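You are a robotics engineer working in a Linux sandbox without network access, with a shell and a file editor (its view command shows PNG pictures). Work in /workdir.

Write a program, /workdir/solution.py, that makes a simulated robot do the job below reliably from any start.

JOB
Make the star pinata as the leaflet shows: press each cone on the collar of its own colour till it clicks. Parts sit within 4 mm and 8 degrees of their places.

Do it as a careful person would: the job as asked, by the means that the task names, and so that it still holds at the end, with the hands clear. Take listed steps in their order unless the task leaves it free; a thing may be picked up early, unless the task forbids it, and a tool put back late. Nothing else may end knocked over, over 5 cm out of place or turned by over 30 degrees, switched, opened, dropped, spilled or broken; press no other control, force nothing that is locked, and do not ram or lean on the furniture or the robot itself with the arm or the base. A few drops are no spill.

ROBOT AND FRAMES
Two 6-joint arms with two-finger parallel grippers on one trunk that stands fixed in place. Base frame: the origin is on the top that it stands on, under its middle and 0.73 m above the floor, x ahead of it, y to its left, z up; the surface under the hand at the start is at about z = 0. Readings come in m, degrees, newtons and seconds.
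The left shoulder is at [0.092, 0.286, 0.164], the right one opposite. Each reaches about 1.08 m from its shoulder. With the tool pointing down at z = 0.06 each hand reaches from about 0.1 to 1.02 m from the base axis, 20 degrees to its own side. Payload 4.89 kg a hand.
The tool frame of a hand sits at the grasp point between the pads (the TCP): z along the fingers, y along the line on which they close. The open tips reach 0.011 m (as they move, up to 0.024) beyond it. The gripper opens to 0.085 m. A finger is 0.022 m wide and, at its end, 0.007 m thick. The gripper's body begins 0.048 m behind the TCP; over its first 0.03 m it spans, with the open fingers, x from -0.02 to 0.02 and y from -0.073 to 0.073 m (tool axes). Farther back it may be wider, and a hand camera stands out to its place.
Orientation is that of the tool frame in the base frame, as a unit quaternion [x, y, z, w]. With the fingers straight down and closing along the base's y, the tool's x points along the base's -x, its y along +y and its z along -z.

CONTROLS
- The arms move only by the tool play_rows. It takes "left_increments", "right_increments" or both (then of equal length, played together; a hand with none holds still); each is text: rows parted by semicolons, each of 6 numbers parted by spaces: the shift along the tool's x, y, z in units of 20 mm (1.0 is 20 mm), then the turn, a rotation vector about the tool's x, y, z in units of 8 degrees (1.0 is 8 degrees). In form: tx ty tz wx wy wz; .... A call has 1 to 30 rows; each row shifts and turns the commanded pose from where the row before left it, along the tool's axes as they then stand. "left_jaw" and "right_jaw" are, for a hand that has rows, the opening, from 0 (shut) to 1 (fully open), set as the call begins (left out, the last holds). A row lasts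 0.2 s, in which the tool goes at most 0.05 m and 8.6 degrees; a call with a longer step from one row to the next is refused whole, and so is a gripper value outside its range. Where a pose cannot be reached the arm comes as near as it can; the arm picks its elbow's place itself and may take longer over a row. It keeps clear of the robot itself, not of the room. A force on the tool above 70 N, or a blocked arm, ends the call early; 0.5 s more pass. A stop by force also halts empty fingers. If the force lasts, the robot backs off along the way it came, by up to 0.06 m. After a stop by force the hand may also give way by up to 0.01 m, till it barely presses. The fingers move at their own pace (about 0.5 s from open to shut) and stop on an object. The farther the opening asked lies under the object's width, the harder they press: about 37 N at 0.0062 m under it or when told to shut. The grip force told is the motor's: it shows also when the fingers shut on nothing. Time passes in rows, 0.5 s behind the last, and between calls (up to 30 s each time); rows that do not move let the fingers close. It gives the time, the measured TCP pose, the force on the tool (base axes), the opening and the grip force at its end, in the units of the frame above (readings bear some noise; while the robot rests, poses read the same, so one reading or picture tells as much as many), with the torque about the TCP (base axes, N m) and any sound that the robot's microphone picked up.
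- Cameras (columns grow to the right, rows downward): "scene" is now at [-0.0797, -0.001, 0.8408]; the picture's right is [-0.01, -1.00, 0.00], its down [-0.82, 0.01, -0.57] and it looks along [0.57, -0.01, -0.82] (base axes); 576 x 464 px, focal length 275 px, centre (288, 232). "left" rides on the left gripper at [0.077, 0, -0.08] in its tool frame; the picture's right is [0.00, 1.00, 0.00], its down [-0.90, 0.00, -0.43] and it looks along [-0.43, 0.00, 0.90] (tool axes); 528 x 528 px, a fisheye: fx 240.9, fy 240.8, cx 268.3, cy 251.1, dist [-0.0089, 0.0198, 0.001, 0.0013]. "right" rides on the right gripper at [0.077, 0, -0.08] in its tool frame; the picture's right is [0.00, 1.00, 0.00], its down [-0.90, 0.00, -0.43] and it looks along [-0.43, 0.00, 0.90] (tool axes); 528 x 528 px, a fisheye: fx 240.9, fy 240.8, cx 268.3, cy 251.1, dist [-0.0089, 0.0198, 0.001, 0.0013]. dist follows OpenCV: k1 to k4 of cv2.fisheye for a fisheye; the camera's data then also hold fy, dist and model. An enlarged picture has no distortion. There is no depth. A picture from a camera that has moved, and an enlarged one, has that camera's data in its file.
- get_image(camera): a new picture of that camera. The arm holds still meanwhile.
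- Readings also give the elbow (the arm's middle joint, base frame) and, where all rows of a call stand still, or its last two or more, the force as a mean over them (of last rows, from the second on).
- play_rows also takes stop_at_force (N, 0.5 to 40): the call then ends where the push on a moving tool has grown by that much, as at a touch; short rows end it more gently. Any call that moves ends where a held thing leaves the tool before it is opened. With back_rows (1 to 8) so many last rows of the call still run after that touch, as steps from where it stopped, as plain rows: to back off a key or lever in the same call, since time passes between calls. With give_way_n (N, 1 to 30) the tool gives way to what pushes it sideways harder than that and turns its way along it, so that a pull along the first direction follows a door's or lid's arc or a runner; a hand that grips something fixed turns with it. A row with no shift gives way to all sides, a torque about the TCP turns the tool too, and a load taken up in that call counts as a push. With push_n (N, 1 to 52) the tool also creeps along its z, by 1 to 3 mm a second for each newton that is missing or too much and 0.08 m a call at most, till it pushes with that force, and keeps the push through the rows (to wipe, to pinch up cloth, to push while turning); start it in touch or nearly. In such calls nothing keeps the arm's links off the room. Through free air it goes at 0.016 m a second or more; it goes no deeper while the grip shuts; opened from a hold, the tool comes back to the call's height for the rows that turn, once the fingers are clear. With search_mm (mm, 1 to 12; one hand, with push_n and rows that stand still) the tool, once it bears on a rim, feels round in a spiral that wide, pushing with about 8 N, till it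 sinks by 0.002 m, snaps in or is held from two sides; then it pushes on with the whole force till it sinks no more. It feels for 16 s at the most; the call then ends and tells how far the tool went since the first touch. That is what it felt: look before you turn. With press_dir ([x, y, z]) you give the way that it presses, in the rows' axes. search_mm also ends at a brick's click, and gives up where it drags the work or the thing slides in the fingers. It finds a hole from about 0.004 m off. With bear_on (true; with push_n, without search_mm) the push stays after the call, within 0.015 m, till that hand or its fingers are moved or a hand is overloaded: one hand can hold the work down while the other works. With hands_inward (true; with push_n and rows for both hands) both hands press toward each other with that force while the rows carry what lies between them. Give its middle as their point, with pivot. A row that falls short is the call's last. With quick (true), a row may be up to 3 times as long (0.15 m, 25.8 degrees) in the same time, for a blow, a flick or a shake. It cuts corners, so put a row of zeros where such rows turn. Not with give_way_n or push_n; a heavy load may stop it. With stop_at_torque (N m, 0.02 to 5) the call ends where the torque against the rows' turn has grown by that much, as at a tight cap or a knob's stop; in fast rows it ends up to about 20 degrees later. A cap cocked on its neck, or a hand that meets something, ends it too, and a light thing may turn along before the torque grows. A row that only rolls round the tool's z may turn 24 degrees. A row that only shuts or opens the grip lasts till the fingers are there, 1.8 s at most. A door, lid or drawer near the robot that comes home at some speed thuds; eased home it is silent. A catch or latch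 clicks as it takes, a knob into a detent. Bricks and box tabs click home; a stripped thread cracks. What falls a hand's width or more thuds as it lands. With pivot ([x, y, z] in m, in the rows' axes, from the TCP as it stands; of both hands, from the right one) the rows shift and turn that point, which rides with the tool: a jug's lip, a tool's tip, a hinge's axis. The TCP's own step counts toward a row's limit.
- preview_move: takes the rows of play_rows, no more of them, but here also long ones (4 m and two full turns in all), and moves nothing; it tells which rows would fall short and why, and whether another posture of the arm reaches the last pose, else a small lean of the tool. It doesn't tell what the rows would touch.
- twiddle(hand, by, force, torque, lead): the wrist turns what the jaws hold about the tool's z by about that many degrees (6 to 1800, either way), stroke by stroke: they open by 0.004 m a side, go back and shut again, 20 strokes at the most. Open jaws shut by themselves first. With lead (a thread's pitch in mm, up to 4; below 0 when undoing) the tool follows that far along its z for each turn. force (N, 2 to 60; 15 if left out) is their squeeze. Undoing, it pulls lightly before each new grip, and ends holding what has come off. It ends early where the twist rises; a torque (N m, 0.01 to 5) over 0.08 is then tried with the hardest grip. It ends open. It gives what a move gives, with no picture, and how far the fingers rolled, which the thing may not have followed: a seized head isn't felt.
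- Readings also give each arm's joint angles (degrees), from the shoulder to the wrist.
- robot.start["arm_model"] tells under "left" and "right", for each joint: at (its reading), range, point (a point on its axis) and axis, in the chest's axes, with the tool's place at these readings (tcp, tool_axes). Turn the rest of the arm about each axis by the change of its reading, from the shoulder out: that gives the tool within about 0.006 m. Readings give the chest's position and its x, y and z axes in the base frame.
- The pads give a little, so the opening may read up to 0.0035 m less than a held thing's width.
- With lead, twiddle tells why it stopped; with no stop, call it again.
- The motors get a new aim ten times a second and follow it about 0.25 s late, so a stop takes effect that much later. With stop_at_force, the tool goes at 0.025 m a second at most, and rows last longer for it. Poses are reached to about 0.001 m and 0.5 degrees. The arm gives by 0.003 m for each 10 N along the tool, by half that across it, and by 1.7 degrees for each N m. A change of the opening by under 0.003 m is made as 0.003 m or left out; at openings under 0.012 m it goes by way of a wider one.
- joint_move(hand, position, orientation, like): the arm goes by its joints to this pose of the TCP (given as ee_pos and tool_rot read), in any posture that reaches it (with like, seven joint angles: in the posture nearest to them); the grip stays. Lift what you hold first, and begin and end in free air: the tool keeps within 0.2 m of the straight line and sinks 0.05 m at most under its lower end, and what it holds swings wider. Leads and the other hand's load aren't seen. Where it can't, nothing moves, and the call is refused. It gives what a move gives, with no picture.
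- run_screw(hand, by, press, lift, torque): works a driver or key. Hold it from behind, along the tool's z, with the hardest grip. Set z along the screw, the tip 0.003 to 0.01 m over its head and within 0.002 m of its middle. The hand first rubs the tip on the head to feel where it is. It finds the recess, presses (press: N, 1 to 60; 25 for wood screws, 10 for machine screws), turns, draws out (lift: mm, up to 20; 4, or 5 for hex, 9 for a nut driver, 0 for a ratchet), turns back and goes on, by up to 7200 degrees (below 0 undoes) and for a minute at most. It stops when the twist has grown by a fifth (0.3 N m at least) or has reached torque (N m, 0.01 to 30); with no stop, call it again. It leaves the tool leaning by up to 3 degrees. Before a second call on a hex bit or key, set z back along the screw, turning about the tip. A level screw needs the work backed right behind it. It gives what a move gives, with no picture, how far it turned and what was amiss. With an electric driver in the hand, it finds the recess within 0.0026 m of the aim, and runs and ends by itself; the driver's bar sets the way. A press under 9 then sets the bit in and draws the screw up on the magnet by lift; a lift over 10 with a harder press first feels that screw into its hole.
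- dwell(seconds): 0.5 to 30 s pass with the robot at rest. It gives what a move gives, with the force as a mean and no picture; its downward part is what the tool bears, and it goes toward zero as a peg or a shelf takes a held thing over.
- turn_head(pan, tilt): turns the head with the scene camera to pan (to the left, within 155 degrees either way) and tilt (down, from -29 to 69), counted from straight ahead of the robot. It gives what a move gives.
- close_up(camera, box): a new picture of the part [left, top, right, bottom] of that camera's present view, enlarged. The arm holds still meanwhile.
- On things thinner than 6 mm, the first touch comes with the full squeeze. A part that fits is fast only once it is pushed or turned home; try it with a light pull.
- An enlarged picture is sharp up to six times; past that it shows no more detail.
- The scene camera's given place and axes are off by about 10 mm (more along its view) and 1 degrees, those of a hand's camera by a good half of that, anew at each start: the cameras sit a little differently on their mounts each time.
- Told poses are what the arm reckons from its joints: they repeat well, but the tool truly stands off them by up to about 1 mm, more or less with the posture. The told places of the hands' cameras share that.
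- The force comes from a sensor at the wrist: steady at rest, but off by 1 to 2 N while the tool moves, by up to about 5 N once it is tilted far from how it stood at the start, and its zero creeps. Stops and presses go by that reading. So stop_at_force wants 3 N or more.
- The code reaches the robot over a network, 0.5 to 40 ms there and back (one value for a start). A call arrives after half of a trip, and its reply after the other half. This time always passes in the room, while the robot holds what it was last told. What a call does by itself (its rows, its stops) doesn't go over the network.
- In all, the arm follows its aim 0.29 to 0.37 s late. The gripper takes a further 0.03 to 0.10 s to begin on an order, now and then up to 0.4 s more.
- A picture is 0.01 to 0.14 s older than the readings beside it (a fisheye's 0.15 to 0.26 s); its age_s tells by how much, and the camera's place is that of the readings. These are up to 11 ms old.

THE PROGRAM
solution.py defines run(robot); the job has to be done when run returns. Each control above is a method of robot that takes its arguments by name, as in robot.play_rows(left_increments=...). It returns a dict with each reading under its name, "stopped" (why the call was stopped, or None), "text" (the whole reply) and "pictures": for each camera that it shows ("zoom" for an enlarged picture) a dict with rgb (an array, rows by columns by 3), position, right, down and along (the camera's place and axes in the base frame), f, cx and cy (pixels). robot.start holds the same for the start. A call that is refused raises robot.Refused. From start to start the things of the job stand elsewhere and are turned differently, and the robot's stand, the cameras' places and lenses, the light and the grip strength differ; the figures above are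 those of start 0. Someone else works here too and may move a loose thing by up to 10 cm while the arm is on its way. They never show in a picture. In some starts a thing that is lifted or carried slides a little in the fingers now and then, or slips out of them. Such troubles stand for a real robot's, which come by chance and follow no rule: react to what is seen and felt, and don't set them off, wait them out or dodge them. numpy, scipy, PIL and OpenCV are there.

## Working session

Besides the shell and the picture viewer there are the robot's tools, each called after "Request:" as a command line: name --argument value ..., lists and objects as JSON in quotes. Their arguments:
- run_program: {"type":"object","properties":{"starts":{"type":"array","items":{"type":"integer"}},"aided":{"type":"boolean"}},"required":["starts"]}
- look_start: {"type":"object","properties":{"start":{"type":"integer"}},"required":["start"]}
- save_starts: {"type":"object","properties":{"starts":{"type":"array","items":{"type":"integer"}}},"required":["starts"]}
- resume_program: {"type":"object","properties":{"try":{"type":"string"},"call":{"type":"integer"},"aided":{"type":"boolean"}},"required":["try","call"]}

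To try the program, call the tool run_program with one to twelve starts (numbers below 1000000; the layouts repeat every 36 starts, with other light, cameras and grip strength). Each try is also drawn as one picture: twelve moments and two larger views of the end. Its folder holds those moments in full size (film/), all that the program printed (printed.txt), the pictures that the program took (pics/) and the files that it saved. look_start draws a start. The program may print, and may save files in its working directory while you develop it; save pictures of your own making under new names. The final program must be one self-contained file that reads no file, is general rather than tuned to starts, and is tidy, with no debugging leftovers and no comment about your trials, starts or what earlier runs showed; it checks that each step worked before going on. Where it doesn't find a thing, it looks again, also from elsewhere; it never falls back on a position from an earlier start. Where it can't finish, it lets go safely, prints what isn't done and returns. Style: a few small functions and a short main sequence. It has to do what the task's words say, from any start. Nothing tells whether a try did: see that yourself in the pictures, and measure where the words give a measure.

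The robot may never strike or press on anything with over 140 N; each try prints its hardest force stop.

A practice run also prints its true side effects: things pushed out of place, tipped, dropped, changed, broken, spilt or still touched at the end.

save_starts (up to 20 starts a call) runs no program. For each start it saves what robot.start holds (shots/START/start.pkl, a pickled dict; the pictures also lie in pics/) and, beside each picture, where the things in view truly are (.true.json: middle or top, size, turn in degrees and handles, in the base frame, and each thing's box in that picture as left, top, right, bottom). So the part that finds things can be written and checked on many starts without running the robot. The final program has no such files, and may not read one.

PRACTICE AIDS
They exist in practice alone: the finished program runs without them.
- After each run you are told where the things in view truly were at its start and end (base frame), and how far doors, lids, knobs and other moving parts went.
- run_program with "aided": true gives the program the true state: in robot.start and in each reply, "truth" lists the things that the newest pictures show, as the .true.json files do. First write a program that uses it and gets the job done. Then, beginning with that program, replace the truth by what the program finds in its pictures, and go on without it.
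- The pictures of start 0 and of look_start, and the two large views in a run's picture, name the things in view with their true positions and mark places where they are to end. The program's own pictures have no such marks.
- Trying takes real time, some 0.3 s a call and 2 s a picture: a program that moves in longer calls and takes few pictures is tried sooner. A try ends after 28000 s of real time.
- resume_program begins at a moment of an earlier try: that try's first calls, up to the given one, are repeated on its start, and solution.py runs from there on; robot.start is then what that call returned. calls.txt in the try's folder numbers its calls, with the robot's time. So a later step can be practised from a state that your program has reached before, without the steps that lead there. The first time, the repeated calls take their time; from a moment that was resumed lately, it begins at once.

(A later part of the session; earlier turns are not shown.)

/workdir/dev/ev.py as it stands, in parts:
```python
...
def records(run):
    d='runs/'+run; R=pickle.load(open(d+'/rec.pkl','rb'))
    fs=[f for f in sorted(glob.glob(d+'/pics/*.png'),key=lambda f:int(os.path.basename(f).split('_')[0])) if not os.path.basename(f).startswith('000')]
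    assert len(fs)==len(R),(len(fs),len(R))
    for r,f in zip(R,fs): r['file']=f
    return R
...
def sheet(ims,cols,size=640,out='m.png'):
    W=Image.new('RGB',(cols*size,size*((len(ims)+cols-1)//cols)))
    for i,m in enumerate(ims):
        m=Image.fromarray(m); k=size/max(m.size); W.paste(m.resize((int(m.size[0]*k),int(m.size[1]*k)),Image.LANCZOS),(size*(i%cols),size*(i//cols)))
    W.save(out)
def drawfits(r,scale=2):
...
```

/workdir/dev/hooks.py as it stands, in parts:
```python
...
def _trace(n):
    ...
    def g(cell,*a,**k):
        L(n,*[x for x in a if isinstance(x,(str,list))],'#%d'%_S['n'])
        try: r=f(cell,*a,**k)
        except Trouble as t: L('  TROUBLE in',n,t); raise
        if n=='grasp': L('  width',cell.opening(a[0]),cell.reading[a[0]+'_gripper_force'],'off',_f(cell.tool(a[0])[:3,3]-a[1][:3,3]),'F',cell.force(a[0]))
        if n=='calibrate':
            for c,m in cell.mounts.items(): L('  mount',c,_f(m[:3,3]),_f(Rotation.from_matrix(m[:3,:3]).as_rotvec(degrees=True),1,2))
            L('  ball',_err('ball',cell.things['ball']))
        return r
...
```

```bash
cd /workdir && cat src/e_steps.py
```

```text
# ---------------------------------------------------------------- handling things

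# The grip for pressing: the fingers lean toward the tip, so the camera sees mouth and collar.
GRIP = frame(pitch=30) @ DOWN
GAP = 0.042    # how far from its seat a cone is lined up


def raised(pose, by=0.07):
    return moved(pose, by * UP)


def workplace(cell):
    """Where the ball is worked on: between the cradles, in line with a gap between them."""
    return cell.things['board'][:3, 3] + [0.075, 0, BALL_HEIGHT - BOARD_TOP]


def nearer_hand(cell, name):
    return 'left' if cell.things[name][1, 3] > workplace(cell)[1] else 'right'


def rest(cell, hand, leaflet_goal=None):
    """Takes a hand out of the way, clear of the leaflet stand where it is and is going to be."""
    def clearance(pose):
        return min([clear(pose)] + [leaflet_gap(hand, pose, stand) + 0.005 for stand in stands])

    side, clear = SIDE[hand], cell.clearance(hand)
    stands = [stand for stand in (cell.things.get('leaflet'), leaflet_goal) if stand is not None]
    goal = choose([frame((x, y * side, 0.27), 90 * side) @ DOWN for y, x
                   in product((0.38, 0.34, 0.3, 0.26, 0.22), (0.54, 0.46, 0.6))], clearance, 0.025)
    if not close_to(cell.tool(hand), goal, 0.01, 5):
        cell.travel(hand, goal)


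def squeeze(cell, hand, width):
    """Closes the fingers step by step on a thing at most this wide; a hard grip dents a cone."""
    aim = width
    while aim > width / 2 - 0.004:
        cell.jaws(hand, aim)
        if cell.grip_force(hand) > 14 and cell.opening(hand) > width / 2:
            return
        if cell.grip_force(hand) < 5:
            aim -= 0.0032
        else:    # the fingers make no step under 3 mm, so they go back first
            aim = min(aim - 0.001, cell.opening(hand) - 0.0045)
            cell.jaws(hand, aim + 0.005)
    raise Trouble(f'the {hand} hand has no grip')


def grasp(cell, hand, grip, width, opening=None, leeway=0.004):
    """Lowers the open hand to a grip and closes it on a thing of this width."""
    cell.move(hand, moved(grip, -0.04 * grip[:3, 2] if grip[2, 3] > 0.2 else 0.04 * UP), opening=opening)
    short = cell.feel(hand, grip)
    if short > leeway:
        raise Trouble(f'the {hand} hand met something')
    if short > 0.002:    # the fingertips reach farther as they close
        cell.shift(hand, 0.006 * UP)
    squeeze(cell, hand, width)


def let_go(cell, hand, way=UP):
    """Opens the hand and draws it clear."""
    cell.jaws(hand, max(OPEN, cell.opening(hand)))
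    cell.held.pop(hand, None)
    cell.shift(hand, 0.07 * way)


def relax(cell, hand, idle):
    """Gives way until the hand no longer presses."""
    for _ in range(8):
        load = cell.force(hand) - idle
        if norm(load) < 3:
            return
        cell.shift(hand, load * 0.0003)


def carry_leaflet(cell, goal):
    """Takes the leaflet stand by its top edge and slides it to the goal."""
    def clearance(option):
        hand, grip = option
        at, to = cell.things['leaflet'] @ grip, goal @ grip
        return min(around[hand](at, at @ back), free[hand](*line(at, to, 0.04), to @ back))

    for hand in SIDE:
        rest(cell, hand, goal)
    back = frame((0, 0, -0.06))
    grips = [FACE @ frame((-0.003, along, FACE_HEIGHT - 0.012), roll=lean) @ frame(yaw=yaw) @ DOWN
             for along, lean, yaw in product((0, -0.05, 0.05, -0.1, 0.1, -0.15, 0.15),
                                             (0, -20, 20, -40, 40), (90, -90))]
    around = {hand: cell.clearance(hand, 0.085) for hand in SIDE}
    free = {hand: cell.clearance(hand, 0.085, ['leaflet']) for hand in SIDE}
    hand, grip = choose([(hand, grip) for grip in grips for hand in SIDE], clearance)
    cell.travel(hand, cell.things['leaflet'] @ grip @ back, 0.085)
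    grasp(cell, hand, cell.things['leaflet'] @ grip, 0.002)
    cell.move(hand, raised(cell.tool(hand), 0.003))
    cell.move(hand, raised(goal @ grip, 0.003), 0.008)
    cell.move(hand, goal @ grip)
    cell.things['leaflet'] = goal
    let_go(cell, hand, -cell.tool(hand)[:3, 2])
    rest(cell, hand)


def place_leaflet(cell, goal, leeway):
    """Gets the leaflet stand to the goal, unless it stands within leeway of it."""
    def in_place():
        if spot_all(cell, cell.photo('scene'), ['leaflet']):
            raise Trouble('the leaflet is not in sight')
        return close_to(cell.things['leaflet'], goal, leeway, 400 * leeway)

    if not in_place():
        carry_leaflet(cell, goal)
        if not in_place():
            raise Trouble('the leaflet did not follow')


def place_for_leaflet(cell):
    """Where the leaflet stand is to be during the work: there is little room between the arms."""
    def room(place):
        points = placed(place, surface_of('leaflet', ()))
        gaps = [leaflet_gap(hand, cell.things['board'] @ frame((x, y * side, 0.04), 90 * side) @ GRIP, place)
                for hand, side in SIDE.items() for x, y in product((-0.06, 0.12), (0.1, 0.2, 0.28))]
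        gaps += [cdist(points, cell.surface(name)).min() - 0.01 for name in ORDER if name in cell.things]
        gaps += [cell.things['board'][0, 3] - FOOTPRINT['board'][0] - points[:, 0].max()]
        return min(gaps) + 0.006 * (place is home)

    home = cell.things['leaflet']
    return choose([home] + [frame((x, 0, 0)) for x in np.arange(0.17, 0.225, 0.005)], room, 0.012)


def best_grip(cell, hand, colour, grips):
    """The first of these grips on a loose cone that is clear, and its clearance."""
    cone, clear = levelled(cell.things[colour]), cell.clearance(hand, NARROW, [colour])

    def clearance(grip):
        return clear(*[raised(cone @ grip, by) for by in (0, 0.035, 0.07)])
    grip = choose(grips, clearance, 0.008)
    return grip, clearance(grip)


def measure_held(cell, hand):
    """Notes how the cone lies in the fingers. Returns the picture, which shows its mouth."""
    colour, in_hand = cell.held[hand]
    cone = cell.tool(hand) @ in_hand
    picture = cell.photo(hand, placed(cone, MOUTH_VIEW))
    cone, share = fit(picture, parts_of(colour, ()), cone, GRIPPED)
    if share < 0.3:
        raise Trouble(f'the {colour} cone is not in the hand as it should be')
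    cell.held[hand] = colour, inv(cell.tool(hand)) @ cone
    return picture


def pick_up(cell, hand, colour, grips):
    """Takes a loose cone with the best of these grips and lifts it clear."""
    for _ in range(4):
        grip, _ = best_grip(cell, hand, colour, grips)
        cell.travel(hand, view_of_cone(cell, hand, colour, heading(grip @ DOWN)), OPEN)
        if look_at(cell, hand, colour):
            break
    else:
        raise Trouble(f'the {colour} cone does not keep still')
    cone = levelled(cell.things[colour])
    # A lying cone is gripped level with the middle of its mouth, so the fingertips stay free.
    goal = raised(cone @ grip, 0.001 + max(0, -0.055 * cone[2, 0]))
    if apart(cell.tool(hand), goal)[1] > 20:
        cell.travel(hand, raised(goal))
    grasp(cell, hand, goal, 0.037 - 0.38 * grip[0, 3], NARROW, leeway=0.01)
    tool = cell.tool(hand)
    cell.held[hand] = colour, inv(tool) @ levelled(cell.things.pop(colour))
    # A cone that reaches into another's mouth is drawn out along its axis first.
    clear, axis = cell.clearance(hand), unit(cone[:3, 0] * [1, 1, 0])
    ways = [moved(tool, slide * axis + 0.003 * UP) for slide in (0, -0.02, 0.02, -0.04, 0.04)]
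    way = choose(ways, lambda way: clear(*line(way, raised(way, 0.05), 0.01)), 0.003)
    cell.follow(hand, line(tool, way, 0.01) + line(way, raised(way, 0.05), 0.01))
    if grip is GRIP:    # other grips hide the mouth from the camera
        measure_held(cell, hand)


def put_aside(cell, hand):
    """Lays the held cone beside the row of cradles, where it is easy to take again."""
    colour, in_hand = cell.held[hand]
    side, clear = SIDE[hand], cell.clearance(hand, OPEN)
    spots = [*product([-0.15], (0.28, 0.31), (90, 65)), *product((-0.1, -0.04, 0.02), [0.43], (0, 30, 60))]
    places = [at_rest(cell, cell.things['board'] @ frame((x, y * side, 0), yaw * side)) for x, y, yaw in spots]
    place = choose(places, lambda place: clear(place @ inv(in_hand), place @ GRIP), 0.012)
    cell.travel(hand, raised(place @ inv(in_hand), 0.03))
    cell.feel(hand, raised(place @ inv(in_hand), -0.002))
    cell.things[colour] = cell.tool(hand) @ in_hand
    let_go(cell, hand)


def move_aside(cell, colour):
    """Takes a cone by any grip that is clear, and lays it aside."""
    grips = [frame((along, 0, 0), turn, lean) @ DOWN for along, lean, turn
             in product((0, -0.012, 0.012), (30, 10, -10, -30, 45, -45), (0, 180))]
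    near = nearer_hand(cell, colour)
    hand = choose([near, OTHER[near]], lambda hand: best_grip(cell, hand, colour, grips)[1], 0.002)
    pick_up(cell, hand, colour, grips)
    put_aside(cell, hand)
    rest(cell, hand)


def turn_ball(cell, hand, goal):
    """Takes the ball by its top collar and sets it to the goal."""
    def ends(yaw):
        grip = frame((0, 0, 0.087), yaw) @ DOWN
        ball = frame(cell.things['ball'][:3, 3], heading(cell.things['ball']))
        return ball @ grip, goal @ grip

    for _ in range(3):
        clear = cell.clearance(hand, OPEN, ['ball'])
        yaw = choose(range(0, 360, 20), lambda yaw: clear(*line(*ends(yaw), 0.04)), 0.05)
        cell.travel(hand, raised(ends(yaw)[0], 0.09), OPEN)
        if look_at(cell, hand, 'ball'):
            break
    else:
        raise Trouble('the ball does not keep still')
    start, end = ends(yaw)
    grasp(cell, hand, start, 0.046)
    lift = 0.005 if apart(start, end)[0] > 0.015 else 0
    up = raised(start, lift + end[2, 3] - start[2, 3])
    there = moved(up, (end - up)[:3, 3] * [1, 1, 0])
    cell.follow(hand, line(start, up, 0.005) + line(up, there, 0.012)
                + line(there, raised(end, lift), 0.012) + [end])
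    cell.things['ball'] = goal
    let_go(cell, hand)


def hold_ball(cell, hand, colour):
    """Turns the collar of this colour toward the other hand and grips the ball opposite it."""
    goal = frame(workplace(cell), -90 * SIDE[hand] - BEARING[colour])
    opposite = next(c for c in BEARING if BEARING[c] == (BEARING[colour] + 180) % 360)
    grip = SEAT[opposite] @ frame((-0.019 if opposite in cell.seated else -0.036, 0, 0)) @ GRIP

    for _ in range(3):
        if not close_to(cell.things['ball'], goal, 0.01, 4):
            turn_ball(cell, hand, goal)
        cell.travel(hand, raised(cell.things['ball'] @ grip, 0.1), OPEN)
        if look_at(cell, hand, 'ball') and close_to(cell.things['ball'], goal, 0.01, 4):
            return grasp(cell, hand, cell.things['ball'] @ grip, 0.046)
    raise Trouble('the ball does not stay in place')


def facing_collar(cell, hand, colour):
    """The pose on the ball at which a cone is lined up; on top, rolled to where the arm has room."""
    def clearance(pose):
        tool = cell.things['ball'] @ pose @ GRIP
        return clear(tool, tool @ frame((0, 0, -0.07)))

    clear = cell.clearance(hand, None, ['ball', colour])
    rolls = range(0, 360, 15) if colour == 'pink' else [0]
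    return choose([SEAT[colour] @ frame((GAP, 0, 0), roll=roll) for roll in rolls], clearance, 0.1)


def line_up(cell, hand):
    """Brings the held cone before its collar, until a picture shows both on one axis."""
    colour = cell.held[hand][0]
    facing = facing_collar(cell, hand, colour)
    cell.travel(hand, cell.things['ball'] @ facing @ inv(cell.held[hand][1]))
    for _ in range(3):
        picture, parts = measure_held(cell, hand), [(colour, SEAT[colour], FLANK)]
        if colour == 'pink':    # its collar does not stand out against the ball; the side cones do
            picture, parts = cell.photo(hand), parts_of('ball', cell.seated)[:-1]
        ball, share = fit(picture, parts, cell.things['ball'], NUDGED)
        if share < 0.3:
            raise Trouble(f'the {colour} collar is not before the cone')
        cell.things['ball'] = ball
        goal = ball @ facing @ inv(cell.held[hand][1])
        lined_up = close_to(cell.tool(hand), goal, 0.004, 4)
        cell.move(hand, goal, 0.005)
        if lined_up:
            return


def push_home(cell, hand):
    """Pushes the lined-up cone onto its collar. Tells whether it clicked."""
    outward = (cell.things['ball'] @ SEAT[cell.held[hand][0]])[:3, 0]
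    start, idle, cell.heard = cell.tool(hand), cell.force(hand), ''
    over_collar = cell.feel(hand, moved(start, -GAP * outward)) < 0.02
    for _ in range(20 if over_collar else 0):
        load = cell.force(hand) - idle
        if 'snap' in cell.heard or load @ outward > 45:
            break
        sideways = load - (load @ outward) * outward
        cell.shift(hand, 0.0001 * sideways - 0.0025 * outward)
    relax(cell, hand, idle)
    if 'snap' not in cell.heard:
        cell.move(hand, start, 0.005)
    return 'snap' in cell.heard


def on_collar(cell, camera, colour, leeway=0.004):
    """Whether a picture shows the cone on its collar, as far as that view can tell."""
    ball = cell.things['ball']
    around = ball[:3, 3] + 0.11 * unit(grid(*[(-1, 0, 1)] * 3))
    picture = cell.photo(camera, np.vstack([around, placed(ball @ SEAT[colour], rings(CONE)[-1])]))
    cell.things['ball'], _ = fit(picture, parts_of('ball', cell.seated), ball, STANDING)
    seat = cell.things['ball'] @ SEAT[colour]
    _, y, z = placed(inv(seat), picture.pose[:3, 3])
    seat = seat @ frame(roll=np.degrees(np.arctan2(-y, z)))
    cone, share = fit(picture, parts_of(colour, ()), seat, ON_COLLAR)
    return share > 0.4 and close_to(cone, seat, leeway, 8)


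def check_seat(cell, hand, colour):
    """Notes a cone as seated if it did not pop off, and the hand's or the head's camera shows it."""
    cell.seated.append(colour)
    if 'pop' in cell.heard or not on_collar(cell, hand, colour):
        rest(cell, hand)
        if 'pop' in cell.heard or not on_collar(cell, 'scene', colour):
            cell.seated.remove(colour)
            raise Trouble(f'the {colour} cone does not sit right')


def clear_the_way(cell, colour):
    """Moves aside the stray cones that the ball would sweep, or that hinder the next grip."""
    way = np.linspace(cell.things['ball'][:2, 3], workplace(cell)[:2], 8)
    for name in reversed(ORDER):
        if name in cell.things and not cradled(cell, cell.things[name]):
            swept = (norm(cell.things[name][:2, 3] - way[-1]) < STAR_RADIUS + 0.06
                     or cdist(cell.surface(name)[:, :2], way).min() < 0.12)
            hinders = (cdist(cell.surface(name), cell.surface(colour)).min() < 0.035
                       and best_grip(cell, nearer_hand(cell, colour), colour, [GRIP])[1] < -0.003)
            if swept or hinders:
                move_aside(cell, name)


def take_from_top(cell, hand):
    """Grips the pink cone where it has come to sit loosely on its collar."""
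    cone = cell.things['ball'] @ facing_collar(cell, hand, 'pink') @ frame((0.004 - GAP, 0, 0))
    cell.things['pink'] = cone
    try:
        cell.travel(hand, raised(cone @ GRIP, 0.1), OPEN)
    finally:
        del cell.things['pink']
    grasp(cell, hand, cone @ GRIP, 0.037)
    cell.held[hand] = 'pink', inv(cell.tool(hand)) @ cone


def take_cone(cell, colour):
    """Gets a cone into one hand, with the ball ready for it. Returns that hand."""
    survey(cell)
    if colour in cell.things:
        clear_the_way(cell, colour)
        hand = nearer_hand(cell, colour)
        if colour != 'pink':
            hold_ball(cell, OTHER[hand], colour)
        pick_up(cell, hand, colour, [GRIP])
    elif colour == 'pink' and on_collar(cell, 'scene', colour, 0.015):
        hand = nearer_hand(cell, 'ball')
        take_from_top(cell, hand)
    else:
        raise Trouble(f'the {colour} cone is nowhere to be seen')
    return hand


def fit_cone(cell, colour):
    """Presses one cone onto its collar."""
    hand = take_cone(cell, colour)
    for _ in range(3):
        line_up(cell, hand)
        if push_home(cell, hand):
            break
    else:
        raise Trouble(f'the {colour} cone does not click')
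    let_go(cell, hand, UP if colour != 'pink' else -cell.tool(hand)[:3, 2])
    check_seat(cell, hand, colour)
    free_hands(cell)


def get_ready(cell):
    """Finds everything and calibrates the cameras."""
    if spot_all(cell, cell.photo('scene'), ['board', 'leaflet']):
        raise Trouble('the board or the leaflet is not in sight')
    free_hands(cell)
    survey(cell)
    calibrate(cell)
    spot_all(cell, cell.photo('scene'), ['board', 'leaflet'])


def free_hands(cell):
    """Has both hands lay down or let go of what they hold, and takes them out of the way."""
    for hand in SIDE:
        if hand in cell.held and cell.grip_force(hand) > 5:
            put_aside(cell, hand)
        elif hand in cell.held or cell.tool(hand)[2, 3] < 0.2 or cell.opening(hand) < 0.06:
            let_go(cell, hand)
    for hand in SIDE:
        rest(cell, hand)


def attempt(cell, step, *arguments):
    """Tries a step several times. Tells whether it worked."""
    for again in range(6):
        try:
            if again:
                free_hands(cell)
            step(cell, *arguments)
            return True
        except (Trouble, cell.robot.Refused) as trouble:
            print('Trouble:', trouble)
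    return False


def run(robot):
    cell = Cell(robot)
    if attempt(cell, get_ready):
        home = cell.things['leaflet']
        attempt(cell, place_leaflet, place_for_leaflet(cell), 0.008)
        for colour in ORDER:
            if not attempt(cell, fit_cone, colour):
                break
        attempt(cell, free_hands)
        if not attempt(cell, place_leaflet, home, 0.025):
            print('Not done: the leaflet is not back in its place.')
    attempt(cell, free_hands)
    missing = [colour for colour in ORDER if colour not in cell.seated]
    print('Not done: ' + ', '.join(missing) if missing else 'The star is complete.')
```

```bash
cd /workdir && sed -i 's/isinstance(x,(str,list))/isinstance(x,str)/' dev/hooks.py && ls runs | tail -14 && grep -v '^ *\[\|array(' runs/027_start17/debug.txt | cut -c1-200 | sed -n 1,110p
```

```text
024_start8
024_start9
027_start17
027_start37
027_start47
027_start49
027_start55
027_start57
027_start63
027_start65
027_start66
027_start68
027_start73
027_start74
    0   spot p0 get_ready board [] (535,-50,9) -0 err(0.0,-2.0) yaw 0.0
    0   spot p0 get_ready leaflet [] (175,18,0) -3 
    9   spot p1 survey pink [0.7] (580,-7,29) 99 err(-0.2,-2.2,0.5) tilt 98.9/98
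    9 calibrate #4
    9   spot p2 sight_ball ball [0.9] (445,-74,62) -147 err(3.7,-3.2,-6.0) yaw -0.5
   25   spot p3 sight_ball ball [0.85] (435,-74,70) -148 err(-5.8,-3.3,2.1) yaw -0.8
   30   spot p4 sight_ball ball [0.86] (444,-76,71) -148 err(2.9,-5.2,2.7) yaw -0.8
   34   spot p5 sight_ball ball [0.85] (446,-68,70) -148 err(5.3,3.0,2.1) yaw -0.8
   46   spot p6 sight_ball ball [0.85] (438,-74,65) -148 err(-3.0,-3.1,-2.9) yaw -0.7
   50   spot p7 sight_ball ball [0.86] (437,-69,65) -148 err(-4.1,1.8,-3.0) yaw -0.7
   53   spot p8 sight_ball ball [0.85] (441,-67,65) -148 err(0.4,3.7,-3.3) yaw -0.7
   57   mount scene (-2.2,-0.3,-7.5) (-0.02,-0.05,0.08)
   57   mount right (-2.5,1.7,-2.3) (-0.27,-0.16,-0.20)
   57   mount left (1.3,-5.2,-0.3) (0.34,0.04,-0.19)
   57   ball err(-0.7,0.3,0.0) yaw -0.6
   57   spot p9 get_ready board [] (535,-47,9) -0 err(0.0,1.0) yaw -0.4
   57   spot p9 get_ready leaflet [] (172,21,0) -3 
   57   spot p10 in_place leaflet [] (172,21,0) -3 
   57 carry_leaflet #23
   66 grasp left #25
   73   squeeze 2.0>2.9@39
   73   width 0.0029 38.6 off (0.8,0.1,-0.1) F [-0.9  0.1  0.9]
   90   spot p11 in_place leaflet [] (214,0,0) -0 
   90 fit_cone blue #36
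   90   spot p12 survey pink [0.68] (581,-4,29) 100 err(0.3,1.2,0.5) tilt 98.4/98
         0.00000000e+00],
         0.00000000e+00],
         0.00000000e+00],
         0.00000000e+00],
         0.00000000e+00],
         0.00000000e+00],
         0.00000000e+00],
         0.00000000e+00],
         0.00000000e+00],
         0.00000000e+00],
         0.00000000e+00],
         0.00000000e+00],
         0.00000000e+00],
         0.00000000e+00],
         0.00000000e+00],
         0.00000000e+00],
         0.00000000e+00],
         0.00000000e+00],
        -1.20000000e-02],
         0.00000000e+00],
         0.00000000e+00],
        -1.20000000e-02],
         0.00000000e+00],
         0.00000000e+00],
        -1.20000000e-02],
         0.00000000e+00],
         0.00000000e+00],
        -1.20000000e-02],
         0.00000000e+00],
         0.00000000e+00],
        -1.20000000e-02],
         0.00000000e+00],
         0.00000000e+00],
        -1.20000000e-02],
         0.00000000e+00],
         0.00000000e+00],
         1.20000000e-02],
         0.00000000e+00],
         0.00000000e+00],
         1.20000000e-02],
         0.00000000e+00],
         0.00000000e+00],
         1.20000000e-02],
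         0.00000000e+00],
         0.00000000e+00],
         1.20000000e-02],
         0.00000000e+00],
         0.00000000e+00],
         1.20000000e-02],
         0.00000000e+00],
         0.00000000e+00],
         1.20000000e-02],
         0.00000000e+00],
         0.00000000e+00],
         1.00000000e+00]])] #37
   97   spot p13 look_at pink [0.93] (581,-3,29) 101 err(-0.3,1.9,0.6) tilt 97.5/98
   97 grasp left #39
  106   squeeze 32.4>34.1@4 29.2>33.6@19
  106   width 0.0336 19.4 off (-0.3,-0.1,0.0) F [-0.5  0.1  1.7]
  108 put_aside left #44
  114    #46 stopped in row 9 (left hand): the force on the tool changed by as much as was asked {}
  123 hold_ball right blue #49
  123 turn_ball right #49
  126   spot p14 look_at ball [0.85] (441,-71,68) -148 err(-0.3,0.3,0.4) yaw -0.6
  126 grasp right #51
  134   squeeze 46.0>46.3@1 42.8>46.3@20
  134   width 0.0463 20.2 off (0.4,-0.3,-0.1) F [ 0.3 -0.8  0.8]
  151   spot p15 look_at ball [0.87] (610,-47,68) -30 err(-0.4,0.5,0.0) yaw -0.3
  151 grasp right #61
  163   squeeze 46.0>45.6@0 42.8>45.6@14 46.1>46.1@0 41.1>45.6@24
  163   width 0.0456 24.2 off (-0.6,-0.6,0.3) F [-1.4 -0.2  0.3]
  166   spot p16 look_at blue [0.84] (475,236,37) 90 err(-0.4,1.1,-0.3) tilt 90.7/90
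  166 grasp left #69
  177   squeeze 37.0>37.2@0 33.8>36.5@10 37.0>36.5@10 32.0>36.5@19
  177   width 0.0365 19.1 off (-0.2,0.5,0.3) F [-0.6  0.7  0.4]
  179   fit p17 measure_held blue 0.92 moved (-0.2,0.7,-2.8) (0.0,-2.2,-1.0) err(-0.1,0.9,-2.0) tilt 88.5/90
  179 line_up left #77
  179    #78 stopped in row 6 (left hand): the held thing left the tool {'heard': 'thud'}
  182   TROUBLE in line_up the left hand did not get there (stopped in row 6 (left hand): the held thing left the tool; the commanded pose is now the measured one)
  182   TROUBLE in fit_cone the left hand did not get there (stopped in row 6 (left hand): the held thing left the tool; the commanded pose is now the measured one)
  195 fit_cone blue #84
  195   spot p18 survey pink [0.72] (401,231,29) 95 err(2.2,-1.6,0.1) tilt 100.3/98
         0.00000000e+00],
         0.00000000e+00],
         0.00000000e+00],
```

```bash
cd /workdir && cat dev/x1.py; cat dev/ev.py; cat dev/ed.py; cat dev/sum.py; ls dev
```

```text
def run(robot):
    cell=Cell(_Proxy(robot)); get_ready(cell)
    if leaflet_in_way(cell): place_leaflet(cell, frame((0.19,0,0)))
    def sq(hand,w):
        cell.heard=''; cell.play(hand,[cell.tool(hand)]*2,w)
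        return '%.0f>%.1f@%.0f%s'%(w*1000,cell.opening(hand)*1000,cell.reading[hand+'_gripper_force'],cell.heard)
    for colour,along,lean in (('blue',0,30),('orange',0.012,30),('yellow',0,0),('purple',-0.012,30),('red',0,45),('green',0.024,10)):
        hand=nearer_hand(cell,colour); survey(cell)
        cell.travel(hand,raised(levelled(cell.things[colour])@GRIP),OPEN); look_at(cell,hand,colour)
        grip=levelled(cell.things[colour])@frame((along,0,0),pitch=lean)@DOWN
        cell.move(hand,raised(grip,0.04)); cell.feel(hand,grip)
        w=0.0365-0.38*along
        out=[sq(hand,w+d) for d in (0.006,0.003,0,-0.003,-0.006)]; out.append('|'); sq(hand,0.05)
        out+=[sq(hand,w+d) for d in (0,-0.003,-0.006,-0.009,-0.012,-0.015,-0.02,-0.03)]; out.append('|'); sq(hand,0.05)
        out+=[sq(hand,w+d) for d in (0,-0.003,-0.006)]
        print(colour,along,lean,' '.join(out))
        let_go(cell,hand); rest(cell,hand)
    pickle.dump(_rec,open('rec.pkl','wb'))
import sys, json, pickle, time, os
src=open('src/a_shapes.py').read()+open('src/b_vision.py').read()
exec(src)
from PIL import Image
def truth(i):
    T={}
    for c in ['scene','left','right']:
        for t in json.load(open(f'shots/{i}/pics/000_{c}.true.json'))['things']: T[t['name'].replace(' cone','').replace('pinata ','')]=t
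    return T
def draw(pic,items,scale=1):
    im=np.ascontiguousarray(pic.data['rgb']).copy()
    if scale!=1: im=cv2.resize(im,None,fx=scale,fy=scale,interpolation=cv2.INTER_CUBIC)
    dot=lambda p,c: cv2.circle(im,tuple(int(v) for v in np.round((p+0.5)*scale-0.5).clip(-9,9999)),1,c,-1)
    for name,pose,seated in items:
        if name in('leaflet','board'):
            for col,P,w in marks_of(name,()):
                if w>0:
                    for p in pic.pixels(placed(pose,P)): dot(p,(255,0,0) if col!='table' else (0,255,0))
            continue
        try: pts,px,n,real=find_edges(pic,parts_of(name,seated),pose,0.002)
        except Trouble: continue
        for p,q,r in zip(pic.pixels(placed(pose,pts)),px,real):
            dot(p,(255,255,255) if r else (0,0,0))
            if r and norm(p-q)>1: dot(q,(0,255,255))
    return im
import glob
def records(run):
    d='runs/'+run; R=pickle.load(open(d+'/rec.pkl','rb'))
    fs=[f for f in sorted(glob.glob(d+'/pics/*.png'),key=lambda f:int(os.path.basename(f).split('_')[0])) if not os.path.basename(f).startswith('000')]
    assert len(fs)==len(R),(len(fs),len(R))
    for r,f in zip(R,fs): r['file']=f
    return R
def pic_of(r): return Picture({**r['data'],'rgb':np.array(Image.open(r['file']).convert('RGB'))},r['mount'])
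def sheet(ims,cols,size=640,out='m.png'):
    W=Image.new('RGB',(cols*size,size*((len(ims)+cols-1)//cols)))
    for i,m in enumerate(ims):
        m=Image.fromarray(m); k=size/max(m.size); W.paste(m.resize((int(m.size[0]*k),int(m.size[1]*k)),Image.LANCZOS),(size*(i%cols),size*(i//cols)))
    W.save(out)
def drawfits(r,scale=2):
    pic=pic_of(r); im=cv2.resize(pic.data['rgb'],None,fx=scale,fy=scale,interpolation=cv2.INTER_CUBIC)
    dot=lambda p,c: cv2.circle(im,tuple(int(v) for v in np.round((p+0.5)*scale-0.5).clip(-9,9999)),2,c,-1)
    best={}
    for f in r['fits']:
        if f[0] not in best or f[5]>best[f[0]][5]: best[f[0]]=f
    for name,parts,guess,spread,pose,share in best.values():
        pts,px,n,real=find_edges(pic,[(c,s,shp(foil)) for c,s,foil in parts],pose,0.003)[:4]
        for p,q,ok in zip(pic.pixels(placed(pose,pts)),px,real):
            dot(p,(255,255,255) if ok else (0,0,0))
            if ok and norm(p-q)>1: dot(q,(0,255,255))
    cv2.putText(im,'%s %s'%(os.path.basename(r['file']),r['who']),(5,30),0,1,(255,255,0),2)
    return im
def shp(f): return globals()[f] if isinstance(f,str) else FOIL if f else COLLAR
import glob
def sub(old,new,count=1):
    hits=[f for f in sorted(glob.glob('/workdir/src/*.py')) if old in open(f).read()]
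    assert len(hits)==1,(hits,old)
    s=open(hits[0]).read(); assert count!=1 or s.count(old)==1,(s.count(old),old)
    open(hits[0],'w').write(s.replace(old,new))
def fn(name,new):
    """replace a top-level def or a method"""
    import re
    for f in sorted(glob.glob('/workdir/src/*.py')):
        s=open(f).read(); m=re.search(r'^( *)def %s\('%name,s,re.M)
        if m:
            ind=len(m.group(1)); lines=s[m.start():].split('\n'); n=1
            while n<len(lines) and (not lines[n].strip() or len(lines[n])-len(lines[n].lstrip())>ind): n+=1
            while not lines[n-1].strip(): n-=1
            open(f,'w').write(s[:m.start()]+new.strip('\n')+'\n'+'\n'.join(lines[n:])); return
    raise KeyError(name)
import sys,glob,re
for d in sorted(glob.glob('runs/%s*'%sys.argv[1]),key=lambda d:int(d.split('start')[1])):
    try: L=open(d+'/debug.txt').read().split('\n')
    except FileNotFoundError: print(d,'no debug'); continue
    snaps=[];out=[];prev=None;last=''
    for i,l in enumerate(L):
        if "'snap'" in l:
            m=re.search(r'F \[([^\]]*)\]',L[i+1]) 
            snaps.append('%.0f'%max(abs(float(v)) for v in m.group(1).split()) if m else '?')
            continue
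        if 'TROUBLE' in l:
            k=l[:5]+l.split('TROUBLE in ')[1].split(' ',1)[1]
            if k!=prev: out.append(l[:130])
            prev=k
        elif re.match(r' *\d+ +#\d+ ',l) and 'None {}' not in l and 'changed by as much' not in l: out.append(l[:170])
        elif 'Error' in l or 'Traceback' in l: out.append(l[:170])
        elif 'END' in l: last=l
    print('==',d[5:],'snaps',' '.join(snaps),'|',last.strip())
    n=int(sys.argv[2]) if len(sys.argv)>2 else 8
    for l in out[:n]: print(l)
    if len(out)>n: print('   ... %d more'%(len(out)-n))
allfake.sh
base.py
build.sh
clr.py
clr2.py
col.py
dbg1.py
dbg2.py
dbg3.py
depth.py
e1.py
e2.py
e3.py
e4.py
e5.py
ed.py
ev.py
fake.py
geo1.py
geo2.py
hooks.py
kin.py
layouts.pkl
leaf.py
leaf2.py
leaf3.py
leaf4.py
leaf5.py
leaf6.py
mklay.py
mont.py
refit.py
respot.py
rp.py
show.py
sum.py
t1.py
x1.py
x26.npy
```

```bash
cd /workdir && for d in runs/027*; do grep -E '^ *[0-9]+ ' $d/debug.txt | sed 's/\[array.*//' > /tmp/x && cp /tmp/x $d/debug.txt; done; sed -n 56,150p runs/027_start17/debug.txt | cut -c1-170
```

```text
  207   spot p19 look_at blue [0.99] (528,166,28) 105 err(-0.0,2.6,0.8) tilt 98.5/99
  207 grasp left #88
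  209    #90 stopped in row 3 (left hand): the force on the tool changed by as much as was asked {}
  210   TROUBLE in grasp the left hand met something
  210   TROUBLE in pick_up the left hand met something
  210   TROUBLE in fit_cone the left hand met something
  222 fit_cone blue #94
  222   spot p20 survey pink [0.82] (402,231,29) 94 err(2.8,-2.0,0.0) tilt 101.0/98
  222 pick_up left blue 
  233   spot p21 look_at blue [0.99] (527,166,28) 105 err(-0.2,2.8,0.9) tilt 98.5/99
  236 grasp left #99
  245   squeeze 41.6>41.3@0 38.4>38.9@1 35.2>38.4@14
  245   width 0.0384 14.5 off (-0.2,0.1,-0.1) F [-0.2 -0.7  1.2]
  249 put_aside left #105
  258    #108 stopped in row 7 (left hand): the force on the tool changed by as much as was asked {}
  269 hold_ball right blue #111
  272   spot p22 look_at ball [] None
  272   spot p23 look_at ball [] None
  272   spot p23 look_at ball [0.88] (574,33,68) -26 err(5.4,-12.7,-0.3) yaw 0.4
  272 turn_ball right #114
  277   spot p24 look_at ball [0.86] (569,46,68) -26 err(-0.4,0.1,0.5) yaw -0.1
  277 grasp right #116
  285   squeeze 46.0>46.8@0 42.8>46.3@20
  285   width 0.0463 19.5 off (-0.4,-0.4,0.3) F [-0.6 -0.1  0.2]
  297   spot p25 look_at ball [0.84] (607,-47,68) -29 err(-0.5,-0.4,-0.3) yaw -0.1
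  297 grasp right #125
  308   squeeze 46.0>46.8@0 42.8>45.6@9 46.1>45.6@10 41.1>45.6@20
  308   width 0.0456 19.7 off (0.8,-0.3,-0.0) F [-1.6 -0.3  0.6]
  308 pick_up left blue 
  314   spot p26 look_at blue [0.88] (425,383,20) -2 err(-1.3,0.6,0.6) tilt 101.6/98
  314 grasp left #133
  324   squeeze 37.0>40.3@12 40.8>40.3@12 35.8>40.1@19
  324   width 0.0401 19.4 off (0.3,-0.3,-0.1) F [-0.1  0.   0.2]
  326   fit p27 measure_held blue 0.89 moved (0.7,0.8,-3.6) (0.0,-3.1,-0.5) err(-1.3,1.3,-2.6) tilt 98.5/98
  326 line_up left #140
  332   fit p28 measure_held blue 0.97 moved (-0.6,0.7,0.7) (0.0,1.4,2.0) err(-0.7,0.4,-1.4) tilt 91.5/92
  332   fit p28 measure_held ball 0.95 moved (-2.5,2.5,0.2) (0.0,0.0,0.1) err(-1.5,2.1,-0.2) yaw 0.0
  334   fit p29 measure_held blue 0.95 moved (-0.1,-0.1,-0.4) (-0.0,0.4,-0.1) err(-1.1,0.5,-2.0) tilt 90.4/90
  334   fit p29 measure_held ball 0.95 moved (0.1,0.0,0.0) (0.0,-0.0,0.0) err(-1.4,2.0,-0.1) yaw 0.1
  335 push_home left #145
  339     push_home (605.9,87.2,82.6) F [-0.8  4.4 -0.5] other [-1.  -2.9  0.1] w 0.0391 16.5
  340     push_home (605.9,85.4,83.0) F [-0.7  7.6 -1.1] other [-0.4 -6.   0.3] w 0.0391 16.6
  342     push_home (606.2,84.3,83.3) F [-0.9 11.2 -0.7] other [-0.2 -9.1  0. ] w 0.0391 16.6
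  343     push_home (606.5,82.6,83.1) F [-0.7 15.  -0.5] other [ -0.4 -12.5   0.2] w 0.0391 16.4
  344     push_home (606.1,81.7,83.3) F [-0.1 18.2 -0.7] other [ -0.8 -15.1   0.2] w 0.0391 16.4
  344    #152 None {'heard': 'snap'}
  346     push_home (606.4,80.0,83.6) F [-0.4 19.3 -0.5] other [ -0.3 -17.5   0.1] w 0.0391 16.5
  347     relax (606.0,82.3,82.5) F [-0.2 10.4 -1.1] other [ -0.3 -10.9   0.1] w 0.0391 16.0
  348     relax (605.6,84.0,82.1) F [-0.3  5.7 -0.9] other [-0.6 -6.4  0.4] w 0.0391 16.9
  349     relax (605.6,84.7,81.5) F [-0.2  3.4 -1.1] other [-0.8 -3.7  0.2] w 0.0391 16.4
  351     relax (605.6,85.1,81.1) F [-0.2  2.3 -1.2] other [-0.7 -2.9  0.5] w 0.0391 16.7
  354 check_seat left blue #158
  354   fit p30 on_collar ball 0.75 moved (1.3,-0.8,-0.9) (0.5,0.2,-0.4) err(-0.6,0.7,-1.0) yaw -0.4
  354   fit p30 on_collar blue 0.69 moved (-0.0,-0.1,-0.1) (0.0,0.1,0.4) err(-0.2,1.1,1.0) tilt 89.7/90
  368 fit_cone yellow #165
  368 hold_ball right yellow #166
  368 turn_ball right #166
  374   spot p32 look_at ball [0.83] (607,-46,68) -29 err(-0.4,0.5,-0.2) yaw -0.5
  374 grasp right #168
  382   squeeze 46.0>46.8@1 42.8>46.8@18
  382   width 0.0468 18.5 off (-0.1,-0.8,-0.2) F [-0.7 -0.3  1.8]
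  395   spot p33 look_at ball [0.84] (608,-45,68) 29 err(-0.1,-0.0,-0.2) yaw 0.1
  395 grasp right #177
  406   squeeze 46.0>46.1@0 42.8>45.6@12 46.1>45.6@12 41.1>45.6@24
  406   width 0.0456 24.2 off (-0.0,-0.5,-0.0) F [-2.3 -0.4  1.1]
  406 pick_up left yellow 
  409   spot p34 look_at yellow [0.81] (656,235,36) 92 err(0.2,0.4,0.1) tilt 92.1/90
  409 grasp left #185
  417   squeeze 37.0>37.7@1 33.8>36.7@15
  417   width 0.0367 14.7 off (0.3,0.2,0.4) F [-0.3 -0.1  1.2]
  420   fit p35 measure_held yellow 0.75 moved (-0.3,0.9,-4.0) (0.0,-1.0,-0.8) err(-0.7,0.2,-3.2) tilt 90.9/90
  420 line_up left #191
  423   fit p36 measure_held yellow 0.93 moved (0.1,-0.0,3.3) (-0.0,-0.5,0.4) err(-0.7,0.8,-0.2) tilt 89.8/89
  423   fit p36 measure_held ball 0.82 moved (-0.2,3.0,0.2) (0.0,-0.0,-0.1) err(-1.7,2.5,-0.1) yaw -0.1
  424 push_home left #194
  428     push_home (609.5,90.0,71.3) F [ 0.   5.5 -0.2] other [-1.1 -2.   0.2] w 0.0377 16.5
  430     push_home (610.5,88.8,71.3) F [-0.4  7.9  0.2] other [-0.9 -4.9  0.2] w 0.0377 16.4
  431     push_home (610.6,87.4,71.2) F [ 0.  12.9  0.1] other [-0.3 -9.5  0.4] w 0.0377 16.9
  432     push_home (610.6,86.0,71.2) F [-0.2 17.1 -0.4] other [ -0.5 -13.3   0.1] w 0.0377 17.4
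  433     push_home (611.0,84.8,71.1) F [-0.1 20.4 -0.5] other [ -1.  -16.4   0.1] w 0.0377 17.0
  433    #201 None {'heard': 'snap'}
  435     push_home (610.5,82.9,71.0) F [-0.1 23.3  0.4] other [ -1.2 -20.1  -0.1] w 0.0377 17.1
  436     relax (609.7,86.1,70.9) F [ 0.  11.2  0.9] other [ -0.8 -10.5   0.2] w 0.0377 16.8
  437     relax (610.0,87.8,70.8) F [-0.9  6.3  0.4] other [-0.8 -6.  -0.3] w 0.0377 16.7
  438     relax (609.9,88.3,70.8) F [-1.   3.6  0.9] other [ 0.  -3.5 -0.3] w 0.0377 17.3
  440     relax (609.9,88.7,70.8) F [ 0.   2.3 -0.1] other [ 0.3 -1.7 -0.2] w 0.0377 16.2
  443 check_seat left yellow #207
  443   fit p37 on_collar ball 0.76 moved (-0.8,-1.2,-0.9) (0.4,-0.3,0.1) err(-0.8,0.1,-1.0) yaw -0.0
  443   fit p37 on_collar yellow 0.79 moved (0.1,-0.5,-0.1) (-0.0,0.1,0.3) err(0.2,1.6,0.3) tilt 89.9/90
  458 fit_cone orange #214
  458 hold_ball right orange #215
  458 turn_ball right #215
  464   spot p39 look_at ball [0.76] (606,-44,68) 29 err(-0.6,-0.5,-0.3) yaw -0.1
  464 grasp right #217
  472   squeeze 46.0>46.8@1 42.8>46.3@19
```

```bash
cd /workdir && sed -n 52,57p runs/027_start17/debug.txt | cut -c1-170; cat > /tmp/v.py <<'E'
exec(open('dev/ev.py').read())
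R=records('027_start17')
for i in (18,19,21):
    r=R[i]; print(i,r['who'],{h:np.round(t[:3,3],3) for h,t in r['tool'].items()}); print({k:(np.round(t['centre'],3),round(t.get('yaw',0))) for k,t in r['truth'].items()})
sheet([drawfits(R[i]) for i in (18,19,21)],3,600)
E
python3 /tmp/v.py; grep -n -E '^ *(8[5-9]|9[0-4])[ .:]' runs/027_start17/calls.txt | cut -c1-300
```

```text
  182   TROUBLE in fit_cone the left hand did not get there (stopped in row 6 (left hand): the held thing left the tool; the commanded pose is now the measured one)
  195 fit_cone blue #84
  195   spot p18 survey pink [0.72] (401,231,29) 95 err(2.2,-1.6,0.1) tilt 100.3/98
  195 pick_up left blue 
  207   spot p19 look_at blue [0.99] (528,166,28) 105 err(-0.0,2.6,0.8) tilt 98.5/99
  207 grasp left #88
18 survey {'left': array([0.54, 0.38, 0.27]), 'right': array([ 0.539, -0.38 ,  0.27 ])}
{'ball': (array([ 0.61 , -0.046,  0.068]), -30), 'red': (array([ 0.566, -0.341,  0.036]), 1), 'yellow': (array([0.656, 0.245, 0.036]), 179), 'blue': (array([0.525, 0.173, 0.026]), -162), 'orange': (array([0.566, 0.245, 0.037]), 180), 'green': (array([ 0.656, -0.341,  0.036]), 1), 'purple': (array([ 0.476, -0.341,  0.036]), 1), 'pink': (array([0.398, 0.243, 0.027]), 15), 'board': (array([ 0.535, -0.048,  0.019]), 90), 'coconut bar': (array([ 0.56 , -0.741,  0.009]), 5)}
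19 look_at {'left': array([0.527, 0.163, 0.098]), 'right': array([ 0.539, -0.38 ,  0.27 ])}
{'ball': (array([ 0.61 , -0.046,  0.068]), -30), 'red': (array([ 0.566, -0.341,  0.036]), 1), 'yellow': (array([0.656, 0.245, 0.036]), 179), 'blue': (array([0.525, 0.173, 0.026]), -162), 'orange': (array([0.566, 0.245, 0.037]), 180), 'green': (array([ 0.656, -0.341,  0.036]), 1), 'purple': (array([ 0.476, -0.341,  0.036]), 1), 'pink': (array([0.398, 0.243, 0.027]), 15), 'board': (array([ 0.535, -0.048,  0.019]), 90), 'leaflet': (array([ 0.208, -0.003,  0.133]), 90), 'coconut bar': (array([ 0.56 , -0.741,  0.009]), 5)}
21 look_at {'left': array([0.531, 0.163, 0.1  ]), 'right': array([ 0.539, -0.38 ,  0.27 ])}
{'ball': (array([ 0.61 , -0.046,  0.068]), -30), 'red': (array([ 0.566, -0.341,  0.036]), 1), 'yellow': (array([0.656, 0.245, 0.036]), 179), 'blue': (array([0.525, 0.173, 0.026]), -162), 'orange': (array([0.566, 0.246, 0.036]), 179), 'green': (array([ 0.656, -0.341,  0.036]), 1), 'purple': (array([ 0.476, -0.341,  0.036]), 1), 'pink': (array([0.398, 0.243, 0.027]), 15), 'board': (array([ 0.535, -0.048,  0.019]), 90), 'leaflet': (array([ 0.208, -0.003,  0.133]), 90), 'coconut bar': (array([ 0.56 , -0.741,  0.009]), 5)}
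85:85 195.2 s close_up
86:86 203.0 s play_rows
87:87 207.1 s play_rows
88:88 207.1 s close_up
89:89 209.0 s play_rows
90:90 210.2 s play_rows
91:91 211.9 s play_rows
92:92 213.8 s play_rows
93:93 217.7 s play_rows
94:94 221.6 s play_rows
```

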